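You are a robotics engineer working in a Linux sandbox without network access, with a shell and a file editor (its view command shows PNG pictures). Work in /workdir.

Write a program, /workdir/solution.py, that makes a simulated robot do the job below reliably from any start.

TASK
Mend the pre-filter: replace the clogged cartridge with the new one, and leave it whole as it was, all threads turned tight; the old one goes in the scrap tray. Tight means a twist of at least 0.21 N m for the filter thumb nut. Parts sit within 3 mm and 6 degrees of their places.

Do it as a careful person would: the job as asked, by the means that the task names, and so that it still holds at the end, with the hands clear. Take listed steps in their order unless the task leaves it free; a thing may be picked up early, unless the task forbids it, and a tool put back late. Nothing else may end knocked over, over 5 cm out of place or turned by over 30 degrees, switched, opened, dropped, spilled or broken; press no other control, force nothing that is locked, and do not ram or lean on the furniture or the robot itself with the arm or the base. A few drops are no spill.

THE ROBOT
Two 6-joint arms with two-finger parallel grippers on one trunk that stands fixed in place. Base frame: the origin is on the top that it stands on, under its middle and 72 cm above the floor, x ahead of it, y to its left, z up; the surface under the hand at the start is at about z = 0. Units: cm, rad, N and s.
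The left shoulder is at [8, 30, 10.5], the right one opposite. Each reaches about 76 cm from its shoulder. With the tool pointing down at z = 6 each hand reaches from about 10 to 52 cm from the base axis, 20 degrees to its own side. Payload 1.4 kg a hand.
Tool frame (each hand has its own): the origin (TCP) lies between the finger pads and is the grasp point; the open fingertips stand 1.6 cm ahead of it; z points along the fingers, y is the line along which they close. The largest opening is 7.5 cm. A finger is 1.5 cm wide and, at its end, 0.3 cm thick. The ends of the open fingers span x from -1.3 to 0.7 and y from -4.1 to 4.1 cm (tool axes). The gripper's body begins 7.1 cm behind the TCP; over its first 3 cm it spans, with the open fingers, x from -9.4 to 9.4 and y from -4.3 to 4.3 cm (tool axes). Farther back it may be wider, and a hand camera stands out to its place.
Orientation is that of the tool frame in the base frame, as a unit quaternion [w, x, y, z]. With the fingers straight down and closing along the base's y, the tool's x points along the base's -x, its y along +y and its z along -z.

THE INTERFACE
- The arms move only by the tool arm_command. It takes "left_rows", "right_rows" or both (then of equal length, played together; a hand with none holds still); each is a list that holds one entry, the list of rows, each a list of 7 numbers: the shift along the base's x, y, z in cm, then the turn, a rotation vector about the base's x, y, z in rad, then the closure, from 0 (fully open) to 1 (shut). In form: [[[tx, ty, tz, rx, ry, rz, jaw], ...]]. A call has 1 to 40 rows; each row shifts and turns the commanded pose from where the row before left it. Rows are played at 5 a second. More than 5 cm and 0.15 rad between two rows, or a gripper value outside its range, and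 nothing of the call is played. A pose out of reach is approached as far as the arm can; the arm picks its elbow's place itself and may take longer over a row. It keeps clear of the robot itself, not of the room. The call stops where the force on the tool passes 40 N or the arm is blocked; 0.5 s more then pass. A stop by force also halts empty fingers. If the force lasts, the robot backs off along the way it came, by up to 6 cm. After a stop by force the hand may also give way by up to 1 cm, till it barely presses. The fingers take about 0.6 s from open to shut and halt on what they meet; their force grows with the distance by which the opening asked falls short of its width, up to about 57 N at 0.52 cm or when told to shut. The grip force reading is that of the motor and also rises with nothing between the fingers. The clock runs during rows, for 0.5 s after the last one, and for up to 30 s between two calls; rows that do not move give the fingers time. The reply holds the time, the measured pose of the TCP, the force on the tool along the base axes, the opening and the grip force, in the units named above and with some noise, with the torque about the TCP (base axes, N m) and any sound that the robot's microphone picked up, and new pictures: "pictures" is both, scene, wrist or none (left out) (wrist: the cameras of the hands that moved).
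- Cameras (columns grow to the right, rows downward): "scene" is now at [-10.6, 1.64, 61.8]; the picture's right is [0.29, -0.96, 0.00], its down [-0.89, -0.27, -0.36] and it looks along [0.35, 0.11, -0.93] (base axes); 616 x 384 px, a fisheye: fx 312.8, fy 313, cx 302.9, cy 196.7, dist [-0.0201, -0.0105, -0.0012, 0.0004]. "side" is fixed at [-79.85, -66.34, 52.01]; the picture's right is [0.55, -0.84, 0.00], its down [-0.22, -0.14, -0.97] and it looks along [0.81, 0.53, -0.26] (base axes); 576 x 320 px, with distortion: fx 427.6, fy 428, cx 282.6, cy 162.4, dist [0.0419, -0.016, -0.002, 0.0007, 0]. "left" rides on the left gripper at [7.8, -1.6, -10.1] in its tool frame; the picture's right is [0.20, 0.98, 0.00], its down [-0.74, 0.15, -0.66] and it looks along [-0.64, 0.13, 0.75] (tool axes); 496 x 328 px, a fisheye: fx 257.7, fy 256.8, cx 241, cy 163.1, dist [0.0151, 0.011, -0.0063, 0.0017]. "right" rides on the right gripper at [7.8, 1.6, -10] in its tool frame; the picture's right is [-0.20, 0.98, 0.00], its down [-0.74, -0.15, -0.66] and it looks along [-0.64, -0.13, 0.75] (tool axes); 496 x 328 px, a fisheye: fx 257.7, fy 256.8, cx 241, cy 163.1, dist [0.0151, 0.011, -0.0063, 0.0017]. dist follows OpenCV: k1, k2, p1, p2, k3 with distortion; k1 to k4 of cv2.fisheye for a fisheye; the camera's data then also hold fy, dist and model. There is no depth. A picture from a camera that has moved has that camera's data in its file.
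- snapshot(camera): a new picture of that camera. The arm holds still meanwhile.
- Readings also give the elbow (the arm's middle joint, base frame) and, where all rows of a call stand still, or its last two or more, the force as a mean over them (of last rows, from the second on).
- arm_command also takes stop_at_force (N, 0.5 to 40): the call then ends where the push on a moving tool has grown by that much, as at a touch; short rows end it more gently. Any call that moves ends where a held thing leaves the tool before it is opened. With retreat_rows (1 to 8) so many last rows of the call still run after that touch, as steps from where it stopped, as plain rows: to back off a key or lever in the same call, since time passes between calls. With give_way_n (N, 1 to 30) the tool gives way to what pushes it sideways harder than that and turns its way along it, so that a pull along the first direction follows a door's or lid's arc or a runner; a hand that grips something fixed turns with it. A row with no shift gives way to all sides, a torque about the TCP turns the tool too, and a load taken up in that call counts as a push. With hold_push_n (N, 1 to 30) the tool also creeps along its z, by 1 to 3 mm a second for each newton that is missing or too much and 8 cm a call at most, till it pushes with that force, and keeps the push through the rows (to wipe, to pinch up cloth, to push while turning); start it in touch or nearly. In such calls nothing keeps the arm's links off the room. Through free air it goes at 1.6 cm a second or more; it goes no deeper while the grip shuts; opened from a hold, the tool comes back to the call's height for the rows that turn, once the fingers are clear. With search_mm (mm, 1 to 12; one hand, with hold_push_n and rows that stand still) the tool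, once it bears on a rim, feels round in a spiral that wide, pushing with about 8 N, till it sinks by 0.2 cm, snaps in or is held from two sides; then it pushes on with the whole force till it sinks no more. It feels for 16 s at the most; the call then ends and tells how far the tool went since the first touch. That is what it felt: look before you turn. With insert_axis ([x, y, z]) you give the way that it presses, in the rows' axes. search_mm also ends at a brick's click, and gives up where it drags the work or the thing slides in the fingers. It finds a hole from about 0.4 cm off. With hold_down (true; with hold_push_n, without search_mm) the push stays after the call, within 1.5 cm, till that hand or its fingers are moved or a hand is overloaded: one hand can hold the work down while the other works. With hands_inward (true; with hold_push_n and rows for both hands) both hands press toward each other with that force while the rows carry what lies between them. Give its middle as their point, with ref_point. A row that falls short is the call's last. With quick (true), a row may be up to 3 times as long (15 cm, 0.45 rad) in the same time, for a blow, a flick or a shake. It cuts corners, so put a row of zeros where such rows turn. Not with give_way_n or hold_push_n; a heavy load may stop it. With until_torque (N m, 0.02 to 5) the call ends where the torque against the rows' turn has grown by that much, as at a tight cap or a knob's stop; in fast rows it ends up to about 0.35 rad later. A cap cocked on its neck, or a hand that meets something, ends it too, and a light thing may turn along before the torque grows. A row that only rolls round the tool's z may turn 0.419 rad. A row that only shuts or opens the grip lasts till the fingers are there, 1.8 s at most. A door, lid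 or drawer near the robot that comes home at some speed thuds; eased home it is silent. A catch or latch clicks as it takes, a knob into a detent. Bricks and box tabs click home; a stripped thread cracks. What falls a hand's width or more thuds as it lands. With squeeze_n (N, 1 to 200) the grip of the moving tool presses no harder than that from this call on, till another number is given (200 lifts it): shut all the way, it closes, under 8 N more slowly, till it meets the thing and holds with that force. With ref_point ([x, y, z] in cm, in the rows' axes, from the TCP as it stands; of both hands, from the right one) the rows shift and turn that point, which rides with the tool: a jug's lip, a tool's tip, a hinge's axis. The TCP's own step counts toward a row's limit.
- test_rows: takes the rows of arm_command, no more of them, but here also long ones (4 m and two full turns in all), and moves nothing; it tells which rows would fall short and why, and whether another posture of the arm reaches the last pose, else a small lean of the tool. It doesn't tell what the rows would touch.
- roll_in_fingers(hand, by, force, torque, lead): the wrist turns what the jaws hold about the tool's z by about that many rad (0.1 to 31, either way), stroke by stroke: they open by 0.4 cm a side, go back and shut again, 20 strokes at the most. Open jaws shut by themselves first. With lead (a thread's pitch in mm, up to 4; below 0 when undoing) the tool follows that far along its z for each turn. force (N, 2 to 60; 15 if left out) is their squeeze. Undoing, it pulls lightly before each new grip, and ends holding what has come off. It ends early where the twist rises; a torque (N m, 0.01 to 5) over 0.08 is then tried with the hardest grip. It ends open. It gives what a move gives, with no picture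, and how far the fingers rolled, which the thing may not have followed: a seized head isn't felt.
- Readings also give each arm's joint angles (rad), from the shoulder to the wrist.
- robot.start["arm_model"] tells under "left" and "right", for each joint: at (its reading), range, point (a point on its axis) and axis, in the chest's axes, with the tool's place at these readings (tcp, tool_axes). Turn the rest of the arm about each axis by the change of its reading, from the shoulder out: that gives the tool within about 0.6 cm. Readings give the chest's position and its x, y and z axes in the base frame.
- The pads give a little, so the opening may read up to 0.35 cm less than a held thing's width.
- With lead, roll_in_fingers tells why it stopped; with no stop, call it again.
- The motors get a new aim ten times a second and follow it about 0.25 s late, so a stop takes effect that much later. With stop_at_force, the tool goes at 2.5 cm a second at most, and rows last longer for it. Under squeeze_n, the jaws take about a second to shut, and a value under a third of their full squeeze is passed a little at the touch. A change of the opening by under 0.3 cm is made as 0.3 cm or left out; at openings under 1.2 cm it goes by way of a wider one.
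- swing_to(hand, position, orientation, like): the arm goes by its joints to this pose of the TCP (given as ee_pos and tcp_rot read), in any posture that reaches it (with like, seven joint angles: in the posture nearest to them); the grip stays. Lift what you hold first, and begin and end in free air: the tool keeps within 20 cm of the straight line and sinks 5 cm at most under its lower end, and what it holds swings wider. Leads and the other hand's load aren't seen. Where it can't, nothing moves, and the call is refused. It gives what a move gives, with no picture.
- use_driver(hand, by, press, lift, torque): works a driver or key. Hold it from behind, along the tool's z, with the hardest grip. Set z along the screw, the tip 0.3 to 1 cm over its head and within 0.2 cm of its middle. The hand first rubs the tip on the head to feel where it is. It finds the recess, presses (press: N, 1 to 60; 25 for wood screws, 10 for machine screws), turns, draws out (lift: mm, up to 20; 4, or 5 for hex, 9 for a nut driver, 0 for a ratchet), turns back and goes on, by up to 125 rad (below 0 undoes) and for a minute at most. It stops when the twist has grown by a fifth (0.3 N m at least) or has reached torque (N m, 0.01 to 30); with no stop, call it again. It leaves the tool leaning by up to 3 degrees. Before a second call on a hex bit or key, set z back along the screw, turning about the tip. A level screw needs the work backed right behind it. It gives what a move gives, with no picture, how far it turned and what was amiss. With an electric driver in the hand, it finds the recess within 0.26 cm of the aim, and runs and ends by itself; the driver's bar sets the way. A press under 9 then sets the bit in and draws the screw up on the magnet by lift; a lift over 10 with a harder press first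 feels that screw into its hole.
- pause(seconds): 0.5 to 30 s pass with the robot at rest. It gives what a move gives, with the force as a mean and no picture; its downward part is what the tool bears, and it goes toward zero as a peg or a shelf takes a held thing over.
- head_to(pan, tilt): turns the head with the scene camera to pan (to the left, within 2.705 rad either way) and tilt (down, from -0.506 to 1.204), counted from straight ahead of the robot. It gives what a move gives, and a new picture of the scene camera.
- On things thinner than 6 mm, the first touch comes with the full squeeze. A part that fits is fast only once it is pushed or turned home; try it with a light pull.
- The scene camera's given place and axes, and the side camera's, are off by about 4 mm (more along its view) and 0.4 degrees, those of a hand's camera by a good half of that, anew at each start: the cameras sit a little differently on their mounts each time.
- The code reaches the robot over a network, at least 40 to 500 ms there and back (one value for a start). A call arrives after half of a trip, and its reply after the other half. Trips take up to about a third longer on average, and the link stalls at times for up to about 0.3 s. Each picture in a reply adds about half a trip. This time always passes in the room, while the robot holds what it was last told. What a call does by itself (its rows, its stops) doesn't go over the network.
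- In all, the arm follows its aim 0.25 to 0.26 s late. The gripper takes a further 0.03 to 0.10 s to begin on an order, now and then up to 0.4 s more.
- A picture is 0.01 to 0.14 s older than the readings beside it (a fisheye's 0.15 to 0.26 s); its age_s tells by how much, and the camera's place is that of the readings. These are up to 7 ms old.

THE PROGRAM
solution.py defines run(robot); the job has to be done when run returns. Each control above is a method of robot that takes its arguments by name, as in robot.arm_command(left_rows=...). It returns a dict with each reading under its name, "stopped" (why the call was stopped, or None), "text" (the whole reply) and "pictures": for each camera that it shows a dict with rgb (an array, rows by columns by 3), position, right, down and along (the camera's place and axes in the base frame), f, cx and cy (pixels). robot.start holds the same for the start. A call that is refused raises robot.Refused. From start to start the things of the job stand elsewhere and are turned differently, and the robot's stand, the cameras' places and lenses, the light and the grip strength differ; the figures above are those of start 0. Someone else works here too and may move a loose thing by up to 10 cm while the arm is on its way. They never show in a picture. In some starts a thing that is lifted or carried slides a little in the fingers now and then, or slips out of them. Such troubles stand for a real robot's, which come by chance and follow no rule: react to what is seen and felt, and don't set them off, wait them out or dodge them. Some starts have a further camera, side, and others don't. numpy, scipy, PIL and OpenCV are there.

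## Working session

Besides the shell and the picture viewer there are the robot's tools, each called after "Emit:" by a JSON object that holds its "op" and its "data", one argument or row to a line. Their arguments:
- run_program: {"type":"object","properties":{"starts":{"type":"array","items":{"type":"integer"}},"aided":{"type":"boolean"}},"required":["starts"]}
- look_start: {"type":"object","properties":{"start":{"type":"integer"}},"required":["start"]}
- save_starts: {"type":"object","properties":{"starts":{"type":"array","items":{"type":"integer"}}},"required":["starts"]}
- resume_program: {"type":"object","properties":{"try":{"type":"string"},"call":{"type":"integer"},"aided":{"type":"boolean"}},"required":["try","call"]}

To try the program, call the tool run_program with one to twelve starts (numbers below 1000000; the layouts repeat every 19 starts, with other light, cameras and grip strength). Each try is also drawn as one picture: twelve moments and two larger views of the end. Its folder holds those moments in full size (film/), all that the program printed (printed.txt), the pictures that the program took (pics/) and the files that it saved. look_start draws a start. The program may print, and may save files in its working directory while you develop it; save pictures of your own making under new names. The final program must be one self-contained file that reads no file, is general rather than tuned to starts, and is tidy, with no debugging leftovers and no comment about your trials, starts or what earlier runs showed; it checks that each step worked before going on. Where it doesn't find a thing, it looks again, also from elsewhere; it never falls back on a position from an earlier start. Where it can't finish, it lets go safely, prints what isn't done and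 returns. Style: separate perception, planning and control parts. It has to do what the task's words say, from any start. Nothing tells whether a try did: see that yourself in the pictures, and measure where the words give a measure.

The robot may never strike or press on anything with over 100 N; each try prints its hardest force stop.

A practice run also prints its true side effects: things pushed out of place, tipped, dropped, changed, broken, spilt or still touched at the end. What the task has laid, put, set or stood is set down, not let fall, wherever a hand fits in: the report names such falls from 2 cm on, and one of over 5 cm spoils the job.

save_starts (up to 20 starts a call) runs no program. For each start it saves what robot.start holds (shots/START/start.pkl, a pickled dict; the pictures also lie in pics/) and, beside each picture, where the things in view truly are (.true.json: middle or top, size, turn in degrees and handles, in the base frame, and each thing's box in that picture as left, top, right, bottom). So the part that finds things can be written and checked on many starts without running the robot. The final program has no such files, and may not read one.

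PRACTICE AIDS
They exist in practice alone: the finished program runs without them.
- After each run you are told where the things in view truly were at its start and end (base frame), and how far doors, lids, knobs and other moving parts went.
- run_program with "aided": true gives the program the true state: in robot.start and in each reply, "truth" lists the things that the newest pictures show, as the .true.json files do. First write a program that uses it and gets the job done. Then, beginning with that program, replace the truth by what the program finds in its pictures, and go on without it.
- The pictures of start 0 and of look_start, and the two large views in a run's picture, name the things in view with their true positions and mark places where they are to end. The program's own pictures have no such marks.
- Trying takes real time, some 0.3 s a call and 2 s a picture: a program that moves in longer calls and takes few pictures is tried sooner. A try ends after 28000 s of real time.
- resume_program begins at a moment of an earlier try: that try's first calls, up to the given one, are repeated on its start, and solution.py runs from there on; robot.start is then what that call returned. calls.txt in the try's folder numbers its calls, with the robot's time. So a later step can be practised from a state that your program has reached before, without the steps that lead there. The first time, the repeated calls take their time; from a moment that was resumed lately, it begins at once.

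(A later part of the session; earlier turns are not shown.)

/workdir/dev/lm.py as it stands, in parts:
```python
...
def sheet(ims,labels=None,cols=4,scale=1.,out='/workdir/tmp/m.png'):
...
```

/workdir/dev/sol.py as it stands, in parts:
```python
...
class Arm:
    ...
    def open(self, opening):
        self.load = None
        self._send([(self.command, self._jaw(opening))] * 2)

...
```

```bash
cd /workdir; cat dev/viz.py dev/lm.py dev/t6.py; cat runs/014_start24/printed.txt | cut -c1-230
```

```text
import numpy as np, cv2
import sol
from lm import sheet
np.set_printoptions(linewidth=220,suppress=True,precision=2)
def overlay(pic,items,S=2,crop=None,mask=True):
    im=np.clip(pic.rgb*(150,115,70) if pic.rgb.mean()<5 else pic.rgb,0,255).astype(np.uint8)
    im=cv2.resize(im,None,fx=S,fy=S,interpolation=cv2.INTER_CUBIC)
    if mask:
        m=cv2.resize(pic.clear,None,fx=S,fy=S,interpolation=cv2.INTER_NEAREST)==0; im[m]=im[m]*.8+(0,25,0)
    for k,it in enumerate(items):
        shape,pose=it[:2]; rows=sol.outline(shape,pose,pic.pose.at,it[2] if len(it)>2 else ())
        for u in pic.project(pose.outer(rows[:,0])):
            x,y=np.round((u+.5)*S-.5).astype(int)
            if 0<=x<im.shape[1]-1 and 0<=y<im.shape[0]-1: im[y:y+2,x:x+2]=[(255,0,0),(0,255,0),(255,0,255),(0,255,255)][k%4]
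    if crop: im=im[int(crop[1]*S):int(crop[3]*S),int(crop[0]*S):int(crop[2]*S)]
    return im
import sys,pickle,numpy as np,cv2
from PIL import Image, ImageDraw
def sheet(ims,labels=None,cols=4,scale=1.,out='/workdir/tmp/m.png'):
    P=[]
    for i,a in enumerate(ims):
        im=Image.fromarray(np.ascontiguousarray(a).astype(np.uint8)).convert('RGB')
        if scale!=1: im=im.resize((int(im.width*scale),int(im.height*scale)),Image.BICUBIC)
        if labels: ImageDraw.Draw(im).text((3,3),str(labels[i]),fill=(255,255,0))
        P.append(im)
    w=max(i.width for i in P);h=max(i.height for i in P)
    W=Image.new('RGB',(w*min(cols,len(P)),h*((len(P)+cols-1)//cols)))
    for i,im in enumerate(P): W.paste(im,(w*(i%cols),h*(i//cols)))
    W.save(out)
if __name__=='__main__':
    L=pickle.load(open(sys.argv[1],'rb')); idx=[int(x) for x in sys.argv[2].split(',')]
    sheet([list(L[i]['pictures'].values())[0]['rgb'] for i in idx],[f"{i} {L[i].get('what')}" for i in idx],int(sys.argv[3]) if len(sys.argv)>3 else 4,float(sys.argv[4]) if len(sys.argv)>4 else 1,sys.argv[5] if len(sys.argv)>5 else '/workdir/tmp/m.png')
import pickle,json,time
from sol import *; from viz import *
ims=[];lab=[]
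for i in range(19):
    s=pickle.load(open(f'../shots/{i}/start.pkl','rb')); d=s['pictures']['scene']
    T={t['name']:np.array(t['centre']) for t in json.load(open(f'../shots/{i}/pics/000_scene.true.json'))['things'] if 'centre' in t}
    limbs=[]
    for side in('left','right'): M=ArmModel(s,side); limbs+=M.limbs(M.angles_of(s))
    m=TableMap(); m.add(d,limbs); t=time.time(); st=[OLD,SEAL,BARREL,COVER,NUT,CAP]
    F=m.find_things(st); F=[F[0],F[2],F[1]]
    print(i,len(m._islands()),round(time.time()-t,1),*[None if f is None else f'{(f.pose.at-T[n])[:2]} {f.support:.2f} {f.count} |' for f,n in zip(F,('water filter base','scrap tray','blue cartridge tray'))])
    m.picture.rgb[...,1]+=.25*is_wood(cv2.GaussianBlur(m.picture.rgb,(0,0),1.))
    ims.append(overlay(m.picture,[(sh,f.pose) for f,sh in zip(F,(filter_shape(st),(SCRAP_TRAY,),(BLUE_TRAY,))) if f],1,(60,40,560,340))); lab.append(i)
sheet(ims,lab,4)
== #1 t=0.0 survey 
   #8 t=24.1 survey  -> None left base [11.61  2.38  0.  ] 81 true [11.4  2.6  0. ] new [18.34 23.24  0.5 ] [18.2 23.5  0.5] scrap [ 21.07 -18.86   0.  ] [ 20.9 -18.6   0. ]
== #9 t=24.1 calibrate 
      #11 fit r4.5 d [-0.76  0.27  0.12] s0.91 n116
      calib 1 [11.59  2.41  0.  ] misfit 0.01 mm
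      calib 2 [11.6   2.38  0.  ] misfit 0.53 mm
      calib 3 [11.59  2.37  0.  ] misfit 0.40 mm
      calib 4 [11.61  2.38  0.  ] misfit 0.83 mm
      calib 5 [11.64  2.38  0.  ] misfit 1.20 mm
      calib 6 [11.64  2.37  0.  ] misfit 1.15 mm
      calib 7 [11.62  2.42  0.  ] misfit 1.14 mm
      calib 8 [11.61  2.37  0.  ] misfit 1.14 mm
      calib 9 [11.6   2.36  0.  ] misfit 1.10 mm
      calib 10 [11.6   2.36  0.  ] misfit 1.04 mm
   #41 t=85.5 sight_filter  -> True err [ 0.02  0.09 -0.04] [ 1.47 -0.42  0.08 -0.23 -0.64  0.16  1.41 -1.07] mount [-0.15  0.11 -0.17] s0.98 wood [137. 106.  70.]
== #42 t=85.5 stow cap
      #44 fit r2.5 d [ 0.11  0.14 -0.02] s0.89 n177
   #44 t=88.8 locate_filter  -> None [11.67  2.42  0.  ] true [11.4  2.6  0. ]
      #45 t=88.8 snapshot  taken
   grip cap pitch 0.00 turn 0.00 from [11.67  2.42 12.4 ] to [25.58 11.41  0.  ]
   #52 t=96.6 settle [11.67  2.42 14.45] 0.12 -> None err [-0.32 -0.5  -0.8 ]
   #53 t=99.0 shut 30 -> None w 1.68
      #54 t=100.8 arm_command  heard: pop
   #54 t=100.8 pick cap  -> None [ 0.02 -0.    2.  ] w 1.68
      #55 t=100.8 snapshot  taken
   #62 t=113.4 feel [25.6  11.39  3.4 ] -3.20 0.40 -> True moved [  1.23  -1.7  -14.36] F [0.5, -0.5, 7.9] w 1.68
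   #65 t=117.3 release  -> [25.71 11.23 -0.04] 
== #66 t=117.3 unscrew 
      #68 fit r2.5 d [-0.02  0.03  0.01] s0.92 n157
   #68 t=122.7 locate_filter  -> None [11.62  2.38  0.  ] true [11.4  2.6  0. ]
   #72 t=127.7 settle [11.62  2.38 12.95] 0.12 -> None err [ 0.09 -0.52 -0.33]
   #74 t=127.7 reach_nut thumb nut 0.00 -> (-1.37 -3.12 0.38) 
      stroke t=135.6 [11.81  2.37 12.98] w 2.69 T -0.07
      stroke t=144.6 [11.63  2.3  13.09] w 2.94 T -0.06
      stroke t=153.7 [11.61  2.3  13.11] w 2.76 T -0.08
      stroke t=162.5 [11.67  2.34 13.16] w 2.94 T -0.04
      stroke t=171.6 [11.64  2.39 13.23] w 2.76 T -0.07
      stroke t=180.4 [11.64  2.3  13.27] w 2.94 T -0.08
      stroke t=189.4 [11.64  2.34 13.31] w 2.83 T -0.09
      stroke t=198.4 [11.6   2.32 13.43] w 2.9 T -0.06
      stroke t=207.5 [11.58  2.38 13.42] w 2.87 T -0.06
      stroke t=216.5 [11.75  2.35 13.44] w 2.73 T -0.1
      stroke t=225.5 [11.61  2.28 13.53] w 2.94 T -0.02
      stroke t=234.7 [11.62  2.3  13.55] w 2.76 T -0.01
   #111 t=236.3 feel [11.62  2.38 13.55] 0.60 0.60 -> False moved [-0.21 -0.23  4.81] F [-0.6, 0.8, -3.4] w 2.76
== #114 t=239.4 stow thumb nut
      #116 fit r2.5 d [-0.12  0.09  0.02] s0.90 n150
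   #116 t=246.3 locate_filter  -> None [11.5   2.41  0.  ] true [11.4  2.6  0. ]
      #117 t=246.3 snapshot  taken
   grip thumb nut pitch 0.00 turn 0.00 from [11.5   2.41 11.7 ] to [30.29 24.07  0.  ]
   #121 t=251.1 settle [11.5   2.41 13.7 ] 0.12 -> None err [ 0.29  0.08 -0.16]
   #122 t=253.1 shut 30 -> None w 2.83
   #123 t=255.8 pick thumb nut  -> None [ 0.05 -0.01  1.97] w 2.83
      #124 t=255.8 snapshot  taken
   #130 t=267.9 feel [30.34 24.06  3.37] -3.20 0.40 -> True moved [  2.32  -0.59 -11.48] F [1.8, 0.9, 8.5] w 2.83
   #133 t=271.9 release  -> [30.53 24.01  0.25] 
== #134 t=271.9 stow cover
      #136 fit r2.5 d [ 0.13  0.06 -0.03] s0.92 n117
   #136 t=278.1 locate_filter  -> None [11.59  2.41  0.  ] true [11.4  2.6  0. ]
      #137 t=278.1 snapshot  taken
   grip cover pitch 0.00 turn 0.00 from [11.59  2.41  9.6 ] to [31.68 34.15  0.  ]
   #141 t=283.0 settle [11.59  2.41 11.85] 0.12 -> None err [-0.62  0.28  0.13]
   #142 t=285.0 shut 30 -> None w 5.67
   #143 t=288.0 pick cover  -> None [0.01 0.   2.2 ] w 5.67
      #144 t=288.0 snapshot  taken
   #149 t=299.4 feel [31.68 34.15  3.6 ] -3.20 0.40 -> True moved [ 1.44 -0.1  -8.3 ] F [1.2, 0.8, 5.9] w 5.67
   #152 t=303.4 release  -> [31.82 34.15  0.57] 
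== #153 t=303.4 stow barrel
      #155 fit r2.5 d [ 0.02  0.01 -0.05] s0.80 n141
   #155 t=310.2 locate_filter  -> None [11.6   2.31  0.  ] true [11.4  2.6  0. ]
      #156 t=310.2 snapshot  taken
   grip barrel pitch 0.25 turn 0.00 from [11.6   2.31  3.  ] to [26.06 44.94  0.  ]
   #161 t=316.5 settle [11.6   2.31  9.2 ] 0.12 -> None err [ 0.79  0.5  -0.27]
   #162 t=318.7 shut 30 -> None w 5.46
   #163 t=322.9 pick barrel  -> None [1.5  0.01 5.99] w 5.46
      #164 t=322.9 snapshot  taken
   #168 t=333.7 feel [26.84 45.52  7.57] -3.20 0.40 -> True moved [ 0.43  0.25 -4.08] F [1.3, 0.7, 7.5] w 5.42
   #171 t=337.7 release  -> [26.91 45.56  0.99] 
== #172 t=337.7 stow seal
      #174 fit r2.5 d [-0.   -0.01 -0.16] s0.84 n139
   #174 t=345.1 locate_filter  -> None [11.61  2.21  0.  ] true [11.4  2.6  0. ]
      #175 t=345.1 snapshot  taken
   grip seal pitch 0.00 turn 0.00 from [11.61  2.21  9.  ] to [17.34 53.41  0.  ]
   #179 t=350.1 settle [11.61  2.21 10.85] 0.12 -> None err [-0.16  0.47 -0.11]
   #180 t=352.4 shut 30 -> None w 3.33
   #181 t=355.3 pick seal  -> None [-0.02  0.    1.69] w 3.33
      #182 t=355.3 snapshot  taken
   #185 t=365.7 feel [17.33 53.39  3.09] -3.20 0.40 -> True moved [-0.05  0.61  0.25] F [0.7, 0.0, 5.1] w 3.33
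   #188 t=369.8 release  -> [17.33 53.48  1.42] 
== #189 t=369.8 discard 
      #191 fit r2.5 d [ 0.1   0.23 -0.04] s0.73 n138
   #191 t=378.2 locate_filter  -> None [11.64  2.38  0.  ] true [11.4  2.6  0. ]
   grip clogged cartridge pitch 0.35 turn 0.00 from [11.64  2.38  3.  ] to [ 21.36 -19.82   0.4 ]
   #195 t=383.6 settle [11.64  2.38  8.2 ] 0.12 -> None err [-0.47 -0.7   0.04]
   #196 t=386.0 shut 30 -> None w 3.29
   #197 t=390.3 pick clogged cartridge  -> None [1.7  0.   4.73] w 3.25
      #200 fit r2.5 d [0.35 0.09 0.16] s0.87 n54
   #200 t=394.8 locate_scrap_tray  -> None [ 21.41 -18.77   0.16] vs truth(rel) [2.75 0.5  1.62] mm tilt 0
   #207 t=405.9 feel [ 20.96 -17.34   6.83] -3.20 0.40 -> True moved [  0.08   0.77 -15.11] F [0.4, -2.1, 6.4] w 3.25
   #210 t=409.9 release  -> [ 20.97 -17.25   0.29] 
      #213 fit r2.5 d [-0.03 -0.12  0.04] s0.78 n99
   #213 t=414.9 locate_part clogged cartridge -> None [ 20.94 -17.38   0.33] vs truth(rel) [ 1.96  0.47 -0.68] mm tilt 0
== #214 t=414.9 mount new cartridge
      #216 fit r2.5 d [0.2  0.45 0.23] s0.91 n109
   #216 t=422.8 locate_part new cartridge -> None [18.55 23.69  0.73] vs truth(rel) [1.07 4.19 2.26] mm tilt 0
      #218 t=422.8 test_rows  left hand would fall short: row 13, 14, 16, 17, 18 (row 13: the arm would meet the robot's body; short by 0.5 cm and 0.0 rad; no clear posture reaches
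   grip new cartridge pitch 0.20 turn 0.45 from [18.55 23.69  0.73] to [11.64  2.38  3.  ]
   #222 t=429.9 settle [18.55 23.69  5.53] 0.12 -> None err [ 0.04 -0.22 -0.97]
   #223 t=432.0 shut 30 -> None w 3.53
   #224 t=434.5 pick new cartridge  -> None [ 0.88 -0.01  4.59] w 3.53
      #227 fit r2.5 d [-0.13 -0.14 -0.03] s0.80 n88
   #227 t=441.5 locate_filter  -> None [11.53  2.28  0.  ] true [11.4  2.6  0. ]
   #230 t=445.2 measure_grasp  -> None [0.89 0.04 4.59] w 3.53 vs truth(rel) [2.49 0.75 0.42] mm tilt 2
   #233 t=448.5 settle [11.54  2.22 18.22] 0.05 -> None err [-0.23  0.03 -1.1 ]
   #243 t=464.5 feel [11.54  2.22 18.22] -10.85 1.20 -> True moved [  -0.45   -0.04 -105.13] F [0.9, 0.1, 6.1] w 3.53
   #246 t=468.5 release  -> [11.48  2.28  3.04] 
== #247 t=468.5 mount seal
      #249 fit r2.5 d [-0.07 -0.21 -0.26] s0.99 n54
   #249 t=477.5 locate_part seal -> None [17.26 53.27  1.17] vs truth(rel) [-3.65 10.96 11.66] mm tilt 0
   grip seal pitch 0.00 turn 0.00 from [17.26 53.27  1.17] to [11.53  2.28  9.  ]
   #253 t=482.2 settle [17.26 53.27  3.02] 0.12 -> None err [-0.08  0.2   0.18]
   #254 t=484.4 shut 30 -> None w 3.33
   #255 t=486.8 pick seal  -> None [ 0.01 -0.    1.77] w 3.33
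      #258 fit r2.5 d [-0.   -0.05 -0.08] s0.83 n112
   #258 t=495.6 locate_filter  -> None [11.52  2.31  0.  ] true [11.4  2.6  0. ]
   #261 t=499.3 measure_grasp  -> None [-0.11  0.02  1.81] w 3.33 vs truth(rel) [ 1.73 -0.7  -0.08] mm tilt 3
   #263 t=501.5 settle [11.48  2.41 15.36] 0.05 -> None err [ 0.2   0.25 -0.87]
   #264 t=502.9 feel [11.48  2.41 15.36] -4.85 1.20 -> True moved [ 0.06  0.5  -6.27] F [1.2, -2.7, 6.0] w 3.33
   #266 t=505.4 settle [11.48  2.26 15.36] 0.05 -> None err [0.22 0.23 0.26]
   #267 t=507.1 feel [11.48  2.26 15.36] -4.85 1.20 -> True moved [-0.12  1.36 -6.53] F [1.7, -3.5, 4.7] w 3.33
   #269 t=509.6 settle [11.42  2.59 15.36] 0.05 -> None err [0.16 0.11 1.11]
   #270 t=511.2 feel [11.42  2.59 15.36] -4.85 1.20 -> True moved [ 0.09  0.87 -5.85] F [0.4, -4.3, 3.8] w 3.33
   #271 t=512.7 settle [11.33  2.41 15.36] 0.05 -> None err [0.   0.02 0.32]
   #272 t=514.4 feel [11.33  2.41 15.36] -4.85 1.20 -> True moved [-0.    0.02 -5.77] F [1.5, -2.8, 8.8] w 3.33
   #275 t=518.2 settle [11.63  2.44 15.36] 0.05 -> None err [ 0.09 -0.32  0.25]
   #280 t=526.4 feel [11.63  2.44 15.36] -4.85 1.20 -> True moved [ -0.31  -0.16 -42.36] F [0.9, -3.7, 7.4] w 3.33
   #283 t=530.4 release  -> [11.64  2.31  9.31] 
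== #284 t=530.4 mount barrel
      #286 fit r2.5 d [-0.01 -0.23 -0.58] s0.51 n116
   #286 t=538.2 locate_part barrel -> None [26.9  45.33  0.41] vs truth(rel) [0.77 9.25 4.15] mm tilt 0
   grip barrel pitch 0.25 turn 0.00 from [26.9  45.33  0.41] to [11.52  2.31  3.  ]
   #290 t=543.3 settle [26.9  45.33  6.61] 0.12 -> None err [ 0.48 -0.52 -0.89]
   #291 t=545.5 shut 30 -> None w 5.42
   #292 t=547.9 pick barrel  -> None [1.56 0.01 5.89] w 5.42
      #295 fit r2.5 d [ 0.04 -0.2  -0.02] s0.81 n67
   #295 t=555.9 locate_filter  -> None [11.6   2.13  0.  ] true [11.4  2.6  0. ]
   #298 t=559.9 measure_grasp  -> None [1.18 0.2  6.  ] w 5.42 vs truth(rel) [ 3.55 -0.98 -3.48] mm tilt 3
   #304 t=569.1 settle [11.3   2.45 10.05] 0.05 -> None err [ 0.39  0.85 -0.69]
   #306 t=571.7 feel [11.3   2.45 10.05] -1.25 1.20 -> True moved [ 0.07 -0.83 -6.74] F [1.6, -1.0, 7.2] w 5.42
   #307 t=573.3 settle [11.3   2.33 10.05] 0.05 -> None err [-0.32 -0.24 -0.38]
   #309 t=576.0 feel [11.3   2.33 10.05] -1.25 1.20 -> True moved [-0.15 -0.69 -7.11] F [1.2, -0.4, 8.9] w 5.39
   #312 t=579.9 release  -> [11.58  1.93  3.24] 
== #313 t=579.9 mount cover
      #315 fit r2.5 d [-0.06  0.01 -0.05] s0.98 n74
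   #315 t=587.4 locate_part cover -> None [31.76 34.16  0.52] vs truth(rel) [ 0.63 10.25  5.21] mm tilt 0
   grip cover pitch 0.00 turn 0.00 from [31.76 34.16  0.52] to [11.6   2.13  9.6 ]
   #322 t=595.1 settle [31.76 34.16  2.77] 0.12 -> None err [ 1.08 -1.22  0.08]
   #323 t=597.1 shut 30 -> None w 5.71
   #324 t=599.5 pick cover  -> None [0.07 0.   2.25] w 5.71
      #327 fit r2.5 d [-0.1   0.09  0.  ] s0.73 n91
   #327 t=606.7 locate_filter  -> None [11.59  2.27  0.  ] true [11.4  2.6  0. ]
   #330 t=610.7 measure_grasp  -> None [0.05 0.02 2.24] w 5.71 vs truth(rel) [1.13 1.62 0.32] mm tilt 2
   #332 t=613.1 settle [11.61  2.19 15.15] 0.05 -> None err [ 0.13  0.12 -0.54]
   #333 t=614.5 feel [11.61  2.19 15.15] -3.61 1.20 -> True moved [ 0.14 -0.28 -4.4 ] F [0.9, -3.2, 6.4] w 5.71
   #339 t=620.8 settle [11.64  2.04 15.15] 0.05 -> None err [ 0.19  1.21 -2.55]
   #340 t=622.2 feel [11.64  2.04 15.15] -3.61 1.20 -> True moved [-0.02  0.94 -4.42] F [2.0, -3.7, 5.5] w 5.71
   #343 t=625.4 settle [11.55  2.37 15.15] 0.05 -> None err [0.08 0.25 0.86]
   #346 t=629.9 feel [11.55  2.37 15.15] -3.61 1.20 -> True moved [  0.03   0.01 -19.49] F [2.2, -3.8, 6.3] w 5.71
   #352 t=636.1 settle [11.61  2.16 13.65] 0.05 -> None err [-0.25  0.8  -0.54]
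   #353 t=637.9 feel [11.61  2.16 13.65] -2.11 1.20 -> True moved [-0.42  1.77 -4.28] F [1.3, -4.7, 6.2] w 5.71
   #359 t=644.2 settle [11.64  2.07 13.65] 0.05 -> None err [-0.02  1.32  0.6 ]
   #360 t=645.8 feel [11.64  2.07 13.65] -2.11 1.20 -> True moved [-0.45  2.37 -4.62] F [2.2, -3.4, 7.4] w 5.71
   #366 t=652.0 settle [11.64  2.01 13.65] 0.05 -> None err [-0.23  1.86 -0.63]
   #368 t=655.2 feel [11.64  2.01 13.65] -2.11 1.20 -> True moved [ -0.38   2.4  -16.83] F [0.1, -0.6, 2.3] w 5.71
   #371 t=659.3 release  -> [11.58  2.33  9.73] 
== #372 t=659.3 mount thumb nut
      #374 fit r2.5 d [-0.14  0.02  0.04] s0.89 n36
   #374 t=665.7 locate_part thumb nut -> None [30.39 24.03  0.29] vs truth(rel) [1.01 6.57 2.9 ] mm tilt 0
   grip thumb nut pitch 0.00 turn 0.00 from [30.39 24.03  0.29] to [11.59  2.27 11.7 ]
   #378 t=670.4 settle [30.39 24.03  2.29] 0.12 -> None err [-0.04 -0.42 -0.36]
   #379 t=672.4 shut 30 -> None w 2.83
   #380 t=674.8 pick thumb nut  -> None [0.06 0.   1.9 ] w 2.73
      #383 fit r2.5 d [-0.04  0.04 -0.06] s0.93 n91
   #383 t=681.2 locate_filter  -> None [11.6   2.26  0.  ] true [11.4  2.6  0. ]
   #386 t=684.9 measure_grasp  -> None [ 0.03 -0.07  1.94] w 2.73 vs truth(rel) [-0.34  2.57  3.11] mm tilt 2
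   #387 t=686.1 settle [11.67  2.26 15.49] 0.05 -> None err [-0.29  0.04 -0.87]
   #388 t=687.7 feel [11.67  2.26 15.49] -2.15 1.20 -> True moved [-0.46  1.06 -1.72] F [-0.9, -2.5, 8.3] w 2.73
   #391 t=690.9 settle [11.73  2.11 15.49] 0.05 -> None err [-0.17 -0.08  0.44]
   #392 t=692.5 feel [11.73  2.11 15.49] -2.15 1.20 -> True moved [-0.25 -0.11 -1.99] F [1.9, -3.1, 11.2] w 2.73
   #398 t=698.9 settle [11.67  2.44 15.49] 0.05 -> None err [ 1.24 -0.73  0.55]
   #399 t=700.5 feel [11.67  2.44 15.49] -2.15 1.20 -> True moved [ 0.6  -0.88 -1.9 ] F [1.8, -3.7, 8.5] w 2.73
   #404 t=705.7 settle [11.58  2.44 15.49] 0.05 -> None err [-0.47 -0.   -0.42]
   #405 t=707.3 feel [11.58  2.44 15.49] -2.15 1.20 -> True moved [-0.01 -0.78 -2.07] F [2.0, -4.0, 9.1] w 2.73
   #407 t=709.7 settle [11.52  2.17 15.49] 0.05 -> None err [-0.02  0.01  0.11]
   #408 t=711.3 feel [11.52  2.17 15.49] -2.15 1.20 -> True moved [-0.62  0.16 -1.99] F [1.9, -3.7, 9.2] w 2.73
   #411 t=714.5 settle [11.67  2.5  15.49] 0.05 -> None err [0.03 0.39 0.55]
   #413 t=717.7 feel [11.67  2.5  15.49] -2.15 1.20 -> True moved [ -0.48   0.58 -15.86] F [0.7, -4.1, 6.4] w 2.73
   #416 t=721.7 release  -> [11.55  2.55 11.96] 
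== #417 t=721.7 screw_down 
      #419 fit r2.5 d [ 0.04  0.19 -0.01] s0.90 n150
   #419 t=724.6 locate_filter  -> None [11.61  2.36  0.  ] true [11.4  2.6  0. ]
   #422 t=728.6 settle [11.61  2.36 13.55] 0.12 -> None err [-0.61  0.68 -0.51]
   #424 t=728.6 reach_nut thumb nut 37.70 -> (-1.37 -3.12 0.38) 
      stroke t=737.1 [11.47  2.33 13.45] w 2.76 T 0.06
      stroke t=746.2 [11.53  2.31 13.29] w 2.94 T 0.1
      stroke t=755.8 [11.5  2.3 13.3] w 2.76 T 0.04
      stroke t=764.9 [11.48  2.31 13.2 ] w 2.94 T 0.09
      stroke t=773.9 [11.49  2.29 13.15] w 2.76 T 0.02
      stroke t=783.1 [11.51  2.3  13.07] w 2.94 T 0.07
      stroke t=792.1 [11.5   2.31 13.03] w 2.83 T 0.08
      stroke t=801.2 [11.55  2.3  12.89] w 2.9 T 0.07
      stroke t=810.0 [11.56  2.32 12.86] w 2.87 T 0.05
      stroke t=819.4 [11.41  2.34 12.83] w 2.73 T 0.08
      stroke t=830.4 [11.5   2.3  12.76] w 2.76 T 0.17
      #460 t=837.9 arm_command stopped in row 4 (left hand): the torque grew by the amount asked; the commanded pose is now the measured one stopped in row 4 (left hand): the torque grew by the amount asked; the commanded pose is 
      stroke t=838.9 [11.93  2.29 12.78] w 2.87 T 0.19
      stroke t=840.9 [11.45  2.39 13.31] w 4.58 T 0.03
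   #465 t=844.1 settle [11.61  2.36 12.95] 0.08 -> None err [-1.16  0.81 -0.4 ]
   #471 t=851.9 shut 40 -> None w 2.83
   #480 t=862.8 tighten [11.61  2.36 12.95] -0.34 -1.02 -> (True -1.37) [0.17, -0.05, -0.06, -0.1, 0.19, 0.03, 0.04, 0.05, 0.04, 0.03, 0.03, 0.01, 0.01, 0.05, 0.07, 0.21, 0.31, 0.25, 0.29, 0.29, 0.29, 0.28, 0.34, 0.36]
== #483 t=865.2 mount cap
      #485 fit r2.5 d [-0.01  0.04 -0.01] s0.94 n26
   #485 t=871.0 locate_part cap -> None [25.7  11.27 -0.05] vs truth(rel) [ 1.92  2.14 -0.46] mm tilt 0
   grip cap pitch 0.00 turn 0.00 from [25.7  11.27 -0.05] to [11.61  2.36 12.4 ]
   #490 t=876.7 settle [25.7  11.27  2.  ] 0.12 -> None err [-0.93 -0.47 -0.48]
   #491 t=879.5 shut 30 -> None w 0.0
      #495 fit r2.5 d [0. 0. 0.] s0.00 n0
      #495 fit r12.0 d [-2.82  8.25  0.  ] s0.00 n7
      #498 fit r12.0 d [ 8.08 -1.17 -0.05] s0.96 n20
      #501 fit r2.5 d [-0.07  0.23  0.03] s0.92 n26
   #501 t=895.6 locate_part cap -> None [33.71 10.32 -0.06] vs truth(rel) [ 1.98  3.65 -0.63] mm tilt 0
   grip cap pitch 0.00 turn 0.00 from [33.71 10.32 -0.06] to [11.61  2.36 12.4 ]
   #508 t=903.7 settle [33.71 10.32  1.99] 0.12 -> None err [-4.12  0.82  7.14]
   #509 t=905.9 shut 30 -> None w 1.71
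   #510 t=908.3 pick cap  -> None [-0.25  0.    1.94] w 1.71
      #513 fit r2.5 d [ 0.04 -0.2  -0.13] s0.90 n120
   #513 t=914.5 locate_filter  -> None [11.65  2.18  0.  ] true [11.4  2.5  0. ]
   #516 t=918.3 measure_grasp  -> None [-0.3   0.02  1.95] w 1.71 vs truth(rel) [ 0.58  1.   -0.39] mm tilt 1
   #522 t=924.5 settle [11.58  2.45 15.51] 0.05 -> None err [-0.45  0.01  0.62]
   #524 t=927.5 feel [11.58  2.45 15.51] -1.45 1.20 -> True moved [-0.32 -1.49 -6.18] F [1.7, -3.8, 9.0] w 1.71
   #530 t=934.3 settle [11.64  2.3  15.51] 0.05 -> None err [-0.12 -1.55  0.82]
   #532 t=937.3 feel [11.64  2.3  15.51] -1.45 1.20 -> True moved [ 0.18 -2.13 -6.11] F [0.4, -4.1, 8.8] w 1.71
   #538 t=944.1 settle [11.67  2.39 15.51] 0.05 -> None err [-0.   -0.93  0.79]
   #540 t=947.1 feel [11.67  2.39 15.51] -1.45 1.20 -> True moved [ 0.16 -1.67 -5.97] F [-0.4, -3.5, 8.7] w 1.71
   #542 t=949.7 settle [11.58  2.6  15.51] 0.05 -> None err [-0.17 -0.02  0.12]
   #544 t=952.5 feel [11.58  2.6  15.51] -1.45 1.20 -> True moved [  0.24  -0.73 -11.24] F [0.6, -3.5, 3.5] w 1.71
      #546 t=956.4 arm_command  heard: snap
   #550 t=962.8 release  -> [11.67  2.21 12.2 ] 
== #551 t=962.8 check 
      #553 fit r2.5 d [-0.03  0.18 -0.04] s0.84 n169
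   #553 t=965.7 locate_filter  -> None [11.59  2.28  0.  ] true [11.4  2.5  0. ]
      #553 fit r0.5 d [-0.04  0.02 -0.03] s0.83 n73
      #553 fit r0.5 d [0. 0. 0.] s0.00 n0
Could not check the filter: the thumb nut is not seen in its place.
Not done: check the filter
== #554 t=965.7 leave 
calls 556 time 973.8
```

```bash
cd /workdir; grep -v "calib \|stroke t" runs/014_start30/printed.txt | cut -c1-260; echo; grep -v "calib " runs/014_start35/printed.txt | cut -c1-260
```

```text
== #1 t=0.0 survey 
   #8 t=22.4 survey  -> None left base [18.72  1.81 -0.  ] 86 true [18.5  1.8  0. ] new [19.86 19.44  0.5 ] [19.9 19.7  0.5] scrap [ 25.94 -28.36   0.  ] [ 25.8 -28.5   0. ]
== #9 t=22.4 calibrate 
      #11 fit r4.5 d [ 0.24  2.01 -0.35] s0.91 n115
   #41 t=77.4 sight_filter  -> True err [-1.06  0.48 -0.34] [ 0.64  0.06 -0.87 -0.   -1.76 -3.06  0.14 -3.41] mount [ 0.04  0.18 -0.02] s0.97 wood [167. 137.  87.]
== #42 t=77.4 stow cap
      #44 fit r2.5 d [-0.01  0.01 -0.03] s0.91 n177
   #44 t=80.1 locate_filter  -> None [18.97  1.66  0.  ] true [18.5  1.8  0. ]
      #45 t=80.1 snapshot  taken
   grip cap pitch 0.10 turn 0.00 from [18.97  1.66 12.4 ] to [31.63 21.5   0.  ]
   #51 t=85.2 settle [18.97  1.66 14.45] 0.12 -> None err [-0.09 -0.99  0.32]
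   #52 t=87.3 shut 30 -> None w 1.68
      #53 t=89.0 arm_command  heard: pop
   #53 t=89.0 pick cap  -> None [ 0.26 -0.    2.02] w 1.68
      #54 t=89.0 snapshot  taken
   #61 t=100.9 feel [31.68 21.48  3.44] -3.20 0.40 -> True moved [  0.52   0.3  -13.71] F [1.2, 0.4, 9.2] w 1.68
   #64 t=104.5 release  -> [31.68 21.53  0.03] 
== #65 t=104.5 unscrew 
      #67 fit r2.5 d [ 0.09  0.06 -0.03] s0.93 n157
   #67 t=110.0 locate_filter  -> None [19.03  1.69  0.  ] true [18.5  1.8  0. ]
   #70 t=114.7 settle [19.03  1.69 12.95] 0.12 -> None err [ 0.07 -0.55 -0.19]
   #72 t=114.7 reach_nut thumb nut 0.00 -> (-0.69 -2.89 0.61) 
   #109 t=219.3 feel [19.03  1.69 13.55] 0.60 0.60 -> True moved [-0.44 -0.27  1.84] F [-1.4, -0.6, -3.9] w 2.75
   #114 t=230.5 feel [19.03  1.69 13.55] 0.60 0.60 -> False moved [-0.68 -0.37  4.02] F [-1.8, 0.2, -2.9] w 2.95
== #117 t=232.8 stow thumb nut
      #119 fit r2.5 d [-0.16  0.08 -0.01] s0.91 n146
   #119 t=239.3 locate_filter  -> None [18.9   1.77  0.  ] true [18.5  1.8  0. ]
      #120 t=239.3 snapshot  taken
   grip thumb nut pitch 0.10 turn 0.00 from [18.9   1.77 11.7 ] to [31.92 32.07  0.  ]
   #125 t=243.4 settle [18.9   1.77 13.7 ] 0.12 -> None err [ 0.16  0.2  -0.76]
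   #126 t=245.3 shut 30 -> None w 2.86
   #127 t=247.4 pick thumb nut  -> None [ 0.21 -0.    1.91] w 2.86
      #128 t=247.4 snapshot  taken
   #134 t=258.3 feel [31.94 32.07  3.32] -3.20 0.40 -> True moved [ -1.28   0.13 -12.26] F [1.6, 0.3, 7.0] w 2.86
   #137 t=261.9 release  -> [31.79 32.09  0.17] 
== #138 t=261.9 stow cover
      #140 fit r2.5 d [ 0.18 -0.01 -0.04] s0.93 n118
   #140 t=267.9 locate_filter  -> None [19.04  1.74  0.  ] true [18.5  1.8  0. ]
      #141 t=267.9 snapshot  taken
   grip cover pitch 0.10 turn 0.00 from [19.04  1.74  9.6 ] to [30.06 12.07  0.  ]
   #149 t=275.0 settle [19.04  1.74 11.85] 0.12 -> None err [-0.11  0.77 -0.69]
   #150 t=276.9 shut 30 -> None w 5.5
   #151 t=279.8 pick cover  -> None [ 0.01 -0.    2.06] w 5.5
      #152 t=279.8 snapshot  taken
   #155 t=290.2 feel [29.92 12.18  3.46] -3.20 0.40 -> True moved [-4.96 -2.28 44.85] F [-3.8, -0.4, 32.2] w 5.5
   #158 t=293.8 release  -> [29.65 11.75  5.9 ] 
== #159 t=293.8 stow barrel
      #161 fit r2.5 d [-0.23  1.95 -0.  ] s0.02 n143
      #161 fit r12.0 d [ 9.38 -0.6  -0.02] s0.27 n94
      #164 fit r12.0 d [ 8.97  2.67 -0.01] s0.23 n106
      #167 fit r12.0 d [ 8.75  1.15 -0.02] s0.28 n83
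      #170 fit r12.0 d [10.03  5.42 -0.04] s0.25 n128
      #173 fit r12.0 d [7.29 1.49 0.  ] s0.24 n114
      #176 fit r12.0 d [10.32  5.08 -0.02] s0.37 n109
Could not take off the barrel: the filter was not found.
Not done: take off the barrel; take off the seal; put the clogged cartridge in the scrap tray; put on the new cartridge; put on the seal; put on the barrel; put on the cover; put on the thumb nut; tighten the thumb nut; put on the cap; check the filter
== #177 t=329.8 leave 
calls 179 time 341.0

== #1 t=0.0 survey 
   #8 t=22.3 survey  -> None left base [18.27  2.49  0.  ] 118 true [17.3  2.4  0. ] new [20.65 25.35  0.5 ] [19.7 25.1  0.5] scrap [ 23.88 -25.18   0.  ] [ 23.2 -24.4   0. ]
== #9 t=22.3 calibrate 
      #11 fit r4.5 d [-1.16  0.19  0.31] s0.86 n116
   #41 t=78.8 sight_filter  -> True err [ 0.21  0.24 -0.14] [ 0.33 -0.14  0.32 -0.16 -0.3  -0.74  1.38  3.17] mount [-0.22  0.13  0.4 ] s0.96 wood [174. 136.  84.]
== #42 t=78.8 stow cap
      #44 fit r2.5 d [ 0.05  0.   -0.02] s0.87 n178
   #44 t=81.8 locate_filter  -> None [18.26  2.46  0.  ] true [17.3  2.4  0. ]
      #45 t=81.8 snapshot  taken
   grip cap pitch 0.00 turn 1.20 from [18.26  2.46 12.4 ] to [32.68 25.71  0.  ]
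   #52 t=91.1 settle [18.26  2.46 14.45] 0.12 -> None err [ 0.47 -0.27 -1.42]
   #53 t=93.0 shut 30 -> None w 1.67
      #54 t=94.7 arm_command  heard: pop
   #54 t=94.7 pick cap  -> None [ 0.04 -0.01  1.91] w 1.67
      #55 t=94.7 snapshot  taken
   #62 t=107.5 feel [32.72 25.7   3.31] -3.20 0.40 -> True moved [  0.13   0.16 -14.35] F [2.7, 0.7, 7.9] w 1.67
   #65 t=111.3 release  -> [32.69 25.72 -0.03] 
== #66 t=111.3 unscrew 
      #68 fit r2.5 d [-0.07  0.01 -0.04] s0.89 n160
   #68 t=117.0 locate_filter  -> None [18.21  2.48  0.  ] true [17.3  2.4  0. ]
   #74 t=123.6 settle [18.21  2.48 12.95] 0.12 -> None err [-0.1  -1.6   1.08]
   #76 t=123.6 reach_nut thumb nut 0.00 -> (-1.15 -2.90 0.60) 
      stroke t=131.0 [18.2   2.46 12.9 ] w 2.75 T -0.05
      stroke t=139.8 [18.16  2.48 13.01] w 2.93 T -0.05
      stroke t=148.6 [18.21  2.49 13.02] w 2.82 T -0.08
      stroke t=157.4 [18.15  2.46 13.02] w 2.9 T -0.09
      stroke t=166.2 [18.19  2.47 13.13] w 2.86 T -0.05
      stroke t=175.4 [18.26  2.52 13.09] w 2.75 T -0.05
      stroke t=184.6 [18.11  2.42 13.22] w 2.95 T -0.05
      stroke t=193.4 [18.22  2.51 13.31] w 2.77 T -0.09
      stroke t=202.0 [18.17  2.45 13.37] w 2.95 T -0.04
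      stroke t=210.8 [18.15  2.43 13.39] w 2.82 T -0.1
      stroke t=219.6 [18.2   2.47 13.45] w 2.93 T -0.02
      stroke t=228.4 [18.17  2.43 13.43] w 2.75 T -0.03
   #113 t=230.0 feel [18.21  2.48 13.55] 0.60 0.60 -> False moved [ 0.17 -0.21  6.22] F [-1.4, -0.3, -1.8] w 2.75
== #116 t=232.6 stow thumb nut
      #118 fit r2.5 d [-0.07  0.02  0.02] s0.87 n150
   #118 t=239.1 locate_filter  -> None [18.17  2.53  0.  ] true [17.3  2.4  0. ]
      #119 t=239.1 snapshot  taken
   grip thumb nut pitch 0.00 turn 1.20 from [18.17  2.53 11.7 ] to [31.27 36.19  0.  ]
   #124 t=246.6 settle [18.17  2.53 13.7 ] 0.12 -> None err [0.09 0.22 0.13]
   #125 t=248.3 shut 30 -> None w 2.88
      #126 t=251.0 arm_command stopped in row 6 (left hand): the held thing left the tool; the commanded pose is now the measured one stopped in row 6 (left hand): the held thing left the tool; the commanded pose is now the measured one
Could not take off the thumb nut: the part slipped out of the fingers.
Not done: take off the thumb nut; take off the cover; take off the barrel; take off the seal; put the clogged cartridge in the scrap tray; put on the new cartridge; put on the seal; put on the barrel; put on the cover; put on the thumb nut; tighten the thumb n
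== #128 t=251.9 leave 
calls 130 time 260.1
```

View /workdir/runs/014_start30/film.png

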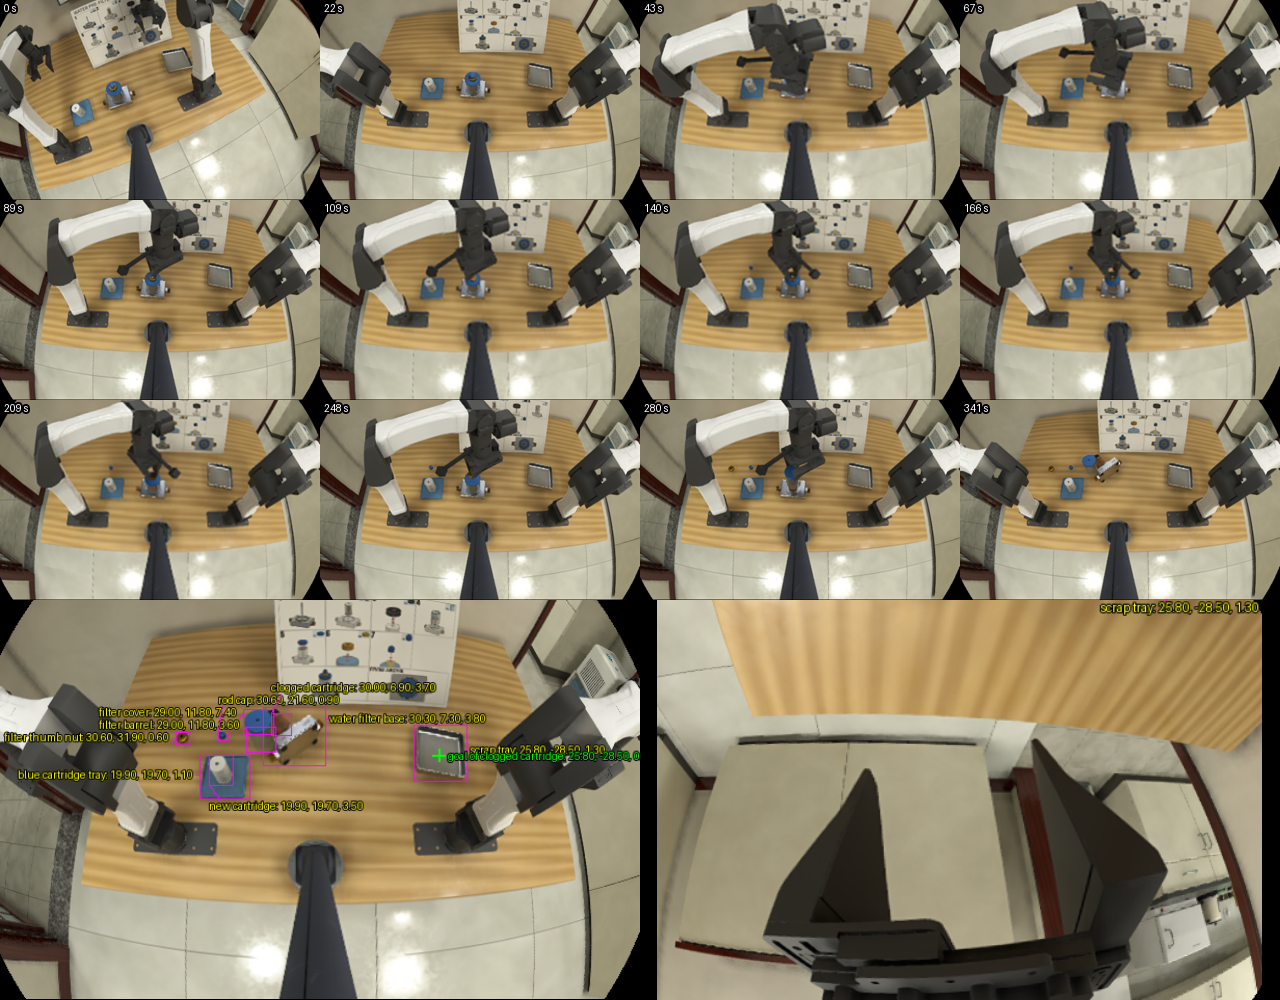

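```bash
cd /workdir; python -c "
import pickle
L=pickle.load(open('runs/014_start35/log.pkl','rb'))
for i in (124,125,126,127,128):
    print(i,L[i]['call'][0]); print(L[i]['text'][:900].split('right_ee')[0])
"; grep -h "pick \(cover\|barrel\|seal\|thumb\|cap\|new\|clog\)" runs/014_*/printed.txt | awk '{$1="";$2="";print}' | sort; for s in 20 34; do grep -v "calib \|stroke t" runs/014_start$s/printed.txt | cut -c1-200 | tail -12; done
```

```text
124 arm_command
time: 246.6
left_ee_pos: [17.36, 2.68, 13.95]
left_tcp_rot: [-0.016, 0.006, 1.0, -0.001]
left_contact_force: [-1.9, 2.3, -2.3]
left_ft_torque: [0.02, -0.04, 0.0]
left_grip_width: 4.55
left_grip_force: 0.0
left_joint angles: [1.033, 0.182, 0.0, 1.576, 1.398, 1.541, 1.021]
left_elbow: [9.41, 24.19, 36.5]

125 arm_command
time: 248.3
left_ee_pos: [17.41, 2.63, 14.02]
left_tcp_rot: [-0.015, 0.006, 1.0, -0.003]
left_contact_force: [-1.0, 3.0, 0.3]
left_mean force: [-1.23, 2.23, -0.61]
left_ft_torque: [-0.08, -0.01, -0.04]
left_grip_width: 2.88
left_grip_force: 28.0
left_joint angles: [1.033, 0.182, 0.0, 1.574, 1.398, 1.543, 1.021]
left_elbow: [9.51, 24.21, 36.5]

126 arm_command
time: 251.0
left_ee_pos: [17.33, 2.79, 15.96]
left_tcp_rot: [-0.018, 0.005, 1.0, 0.002]
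left_contact_force: [0.8, 1.0, 0.7]
left_ft_torque: [-0.02, 0.01, 0.04]
left_grip_width: 0.0
left_grip_force: 38.9
left_joint angles: [1.031, 0.19, 0.0, 1.485, 1.489, 1.541, 1.021]
left_elbow: [9.61, 23.99, 36.41]

127 swing_to
time: 251.9
left_ee_pos: [17.33, 2.78, 15.96]
left_tcp_rot: [-0.018, 0.005, 1.0, 0.002]
left_contact_force: [-0.4, -0.7, -0.5]
left_ft_torque: [0.0, -0.04, -0.01]
left_grip_width: 0.0
left_grip_force: 39.4
left_joint angles: [1.033, 0.19, 0.0, 1.485, 1.487, 1.541, 1.021]
left_elbow: [9.61, 23.99, 36.41]

128 arm_command
time: 253.4
left_ee_pos: [17.32, 2.78, 15.96]
left_tcp_rot: [-0.018, 0.006, 1.0, 0.002]
left_contact_force: [-0.2, -0.1, 0.7]
left_mean force: [-0.06, -0.14, 0.06]
left_ft_torque: [-0.04, 0.03, 0.01]
left_grip_width: 7.5
left_grip_force: 0.0
left_joint angles: [1.033, 0.19, 0.0, 1.485, 1.487, 1.541, 1.021]
left_elbow: [9.61, 23.99, 36.41]

  pick barrel -> None [ 1.45 -0.03 5.96] w 5.52
  pick barrel -> None [ 1.49 -0.03 5.95] w 5.47
  pick barrel -> None [ 1.57 -0. 5.94] w 5.43
  pick barrel -> None [ 1.57 -0. 6.09] w 5.47
  pick barrel -> None [ 1.65 -0.03 5.99] w 5.54
  pick barrel -> None [1.5 0.01 5.99] w 5.46
  pick barrel -> None [1.55 0.01 5.9 ] w 5.36
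  pick barrel -> None [1.56 0.01 5.89] w 5.42
  pick barrel -> None [1.64 0.02 6.1 ] w 5.4
  pick cap -> None [ 0.01 -0. 1.95] w 1.69
  pick cap -> None [ 0.02 -0. 2. ] w 1.68
  pick cap -> None [ 0.04 -0.01 1.91] w 1.67
  pick cap -> None [ 0.16 -0. 2. ] w 1.68
  pick cap -> None [ 0.26 -0. 2.02] w 1.68
  pick cap -> None [-0.05 0.01 1.86] w 1.71
  pick cap -> None [-0.07 -0. 2. ] w 1.72
  pick cap -> None [-0.25 0. 1.94] w 1.71
  pick cap -> None [0. 0.01 2.03] w 1.68
  pick cap -> None [0.03 0. 1.96] w 1.69
  pick cap -> None [0.04 0.01 1.96] w 1.69
  pick cap -> None [0.21 0. 1.96] w 1.68
  pick clogged cartridge -> None [ 1.23 -0.01 4.88] w 3.36
  pick clogged cartridge -> None [ 1.4 -0. 5.01] w 3.29
  pick clogged cartridge -> None [ 2.2 -0. 4.63] w 3.46
  pick clogged cartridge -> None [1.7 0. 4.73] w 3.25
  pick clogged cartridge -> None [2.17 0. 4.61] w 3.39
  pick clogged cartridge -> None [2.73 0.01 4.52] w 3.46
  pick cover -> None [ 0.01 -0. 2.06] w 5.5
  pick cover -> None [ 0.28 -0. 2.17] w 5.68
  pick cover -> None [ 0.29 -0. 2.32] w 5.68
  pick cover -> None [-0. -0. 2.19] w 5.59
  pick cover -> None [-0.01 -0. 2.19] w 5.5
  pick cover -> None [-0.02 0.01 2.24] w 5.45
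  pick cover -> None [-0.04 -0.01 2.14] w 5.55
  pick cover -> None [-0.05 0. 2.23] w 5.54
  pick cover -> None [0.01 0. 2.2 ] w 5.67
  pick cover -> None [0.07 0. 2.2 ] w 5.45
  pick cover -> None [0.07 0. 2.25] w 5.71
  pick new cartridge -> None [ 0.83 -0.02 4.53] w 3.51
  pick new cartridge -> None [ 0.88 -0.01 4.59] w 3.53
  pick new cartridge -> None [ 1.01 -0. 4.66] w 3.28
  pick new cartridge -> None [0.96 0.03 4.84] w 3.35
  pick new cartridge -> None [1.02 0.01 4.63] w 3.33
  pick new cartridge -> None [1.57 0. 4.36] w 3.29
  pick seal -> None [ 0.01 -0. 1.77] w 3.33
  pick seal -> None [ 0.04 -0. 1.93] w 3.32
  pick seal -> None [ 0.06 -0. 1.9 ] w 3.44
  pick seal -> None [ 0.1 -0. 1.75] w 3.42
  pick seal -> None [-0.02 0. 1.69] w 3.33
  pick seal -> None [-0.05 -0. 1.98] w 3.42
  pick seal -> None [-0.05 0.01 1.73] w 3.49
  pick seal -> None [-0.06 -0. 1.85] w 3.39
  pick seal -> None [-0.12 0. 1.98] w 3.52
  pick seal -> None [-0.25 -0.01 1.86] w 3.44
  pick seal -> None [0.05 0. 1.86] w 3.51
  pick seal -> None [0.17 0. 1.94] w 3.49
  pick thumb nut -> None [ 0.05 -0.01 1.97] w 2.83
  pick thumb nut -> None [ 0.19 -0. 2.07] w 2.73
  pick thumb nut -> None [ 0.21 -0. 1.91] w 2.86
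  pick thumb nut -> None [ 0.37 -0. 2.06] w 2.69
  pick thumb nut -> None [-0.01 0. 1.99] w 2.9
  pick thumb nut -> None [-0.05 -0. 2.09] w 2.73
  pick thumb nut -> None [-0.06 -0. 1.95] w 2.74
  pick thumb nut -> None [-0.08 -0. 1.98] w 2.91
  pick thumb nut -> None [0.01 0.01 2.04] w 2.9
  pick thumb nut -> None [0.03 0. 1.93] w 2.73
  pick thumb nut -> None [0.06 0. 1.9 ] w 2.73
   #130 t=274.8 pick thumb nut  -> None [ 0.37 -0.    2.06] w 2.69
      #131 t=274.8 snapshot  taken
   #137 t=287.9 feel [ 12.75 -56.3    3.48] -3.20 0.40 -> True moved [ 0.19  1.94 -9.43] F [1.2, -0.6, 9.4] w 2.69
   #140 t=291.6 release  -> [ 12.73 -55.95   0.46] 
== #141 t=291.6 stow cover
      #143 fit r2.5 d [ 0.04 -0.12  0.  ] s0.88 n123
   #143 t=299.1 locate_filter  -> None [ 19.97 -18.     0.  ] true [ 19.3 -18.1   0. ]
      #144 t=299.1 snapshot  taken
Could not take off the cover: the arm cannot carry the cover to its place.
Not done: take off the cover; take off the barrel; take off the seal; put the clogged cartridge in the scrap tray; put on the new cartridge; put on the seal; put on the barrel; put on the cover; put o
== #145 t=299.1 leave 
calls 147 time 306.2
   #152 t=342.2 pick cover  -> None [-0.   -0.    2.19] w 5.59
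      #153 t=342.2 snapshot  taken
   #159 t=357.2 feel [ 22.57 -50.05   3.59] -3.20 0.40 -> True moved [ 0.32 -0.06 -9.54] F [0.6, -1.4, 8.4] w 5.46
   #162 t=361.9 release  -> [ 22.6  -50.05   0.45] 
== #163 t=361.9 stow barrel
      #165 fit r2.5 d [ 0.04 -0.02 -0.1 ] s0.68 n142
   #165 t=370.4 locate_filter  -> None [16.89 -8.07  0.  ] true [17.  -8.5  0. ]
      #166 t=370.4 snapshot  taken
Could not take off the barrel: the arm cannot carry the barrel to its place.
Not done: take off the barrel; take off the seal; put the clogged cartridge in the scrap tray; put on the new cartridge; put on the seal; put on the barrel; put on the cover; put on the thumb nut; tig
== #167 t=370.4 leave 
calls 169 time 379.7
```

```bash
cd /workdir/dev; cat > v1.py <<'E'
import pickle,sys
from lm import sheet
ims=[];lab=[]
for s in (28,29):
    L=pickle.load(open(f'../runs/014_start{s}/log.pkl','rb'))
    for i,r in enumerate(L):
        if 'scene' in (r.get('pictures') or {}): ims.append(r['pictures']['scene']['rgb'][20:330,40:580]); lab.append(f'{s} {i}')
sheet(ims,lab,3,.9)
E
python v1.py; cat ../runs/014_start28/printed.txt
```

```text
== #1 t=0.0 survey 
Could not find the filter and the trays: the filter and its two trays are not all in sight.
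Not done: find the filter and the trays; calibrate the arm; take off the cap; undo the thumb nut; take off the thumb nut; take off the cover; take off the barrel; take off the seal; put the clogged cartridge in the scrap tray; put on the new cartridge; put on the seal; put on the barrel; put on the cover; put on the thumb nut; tighten the thumb nut; put on the cap; check the filter
== #15 t=49.0 leave 
calls 15 time 49.0
```

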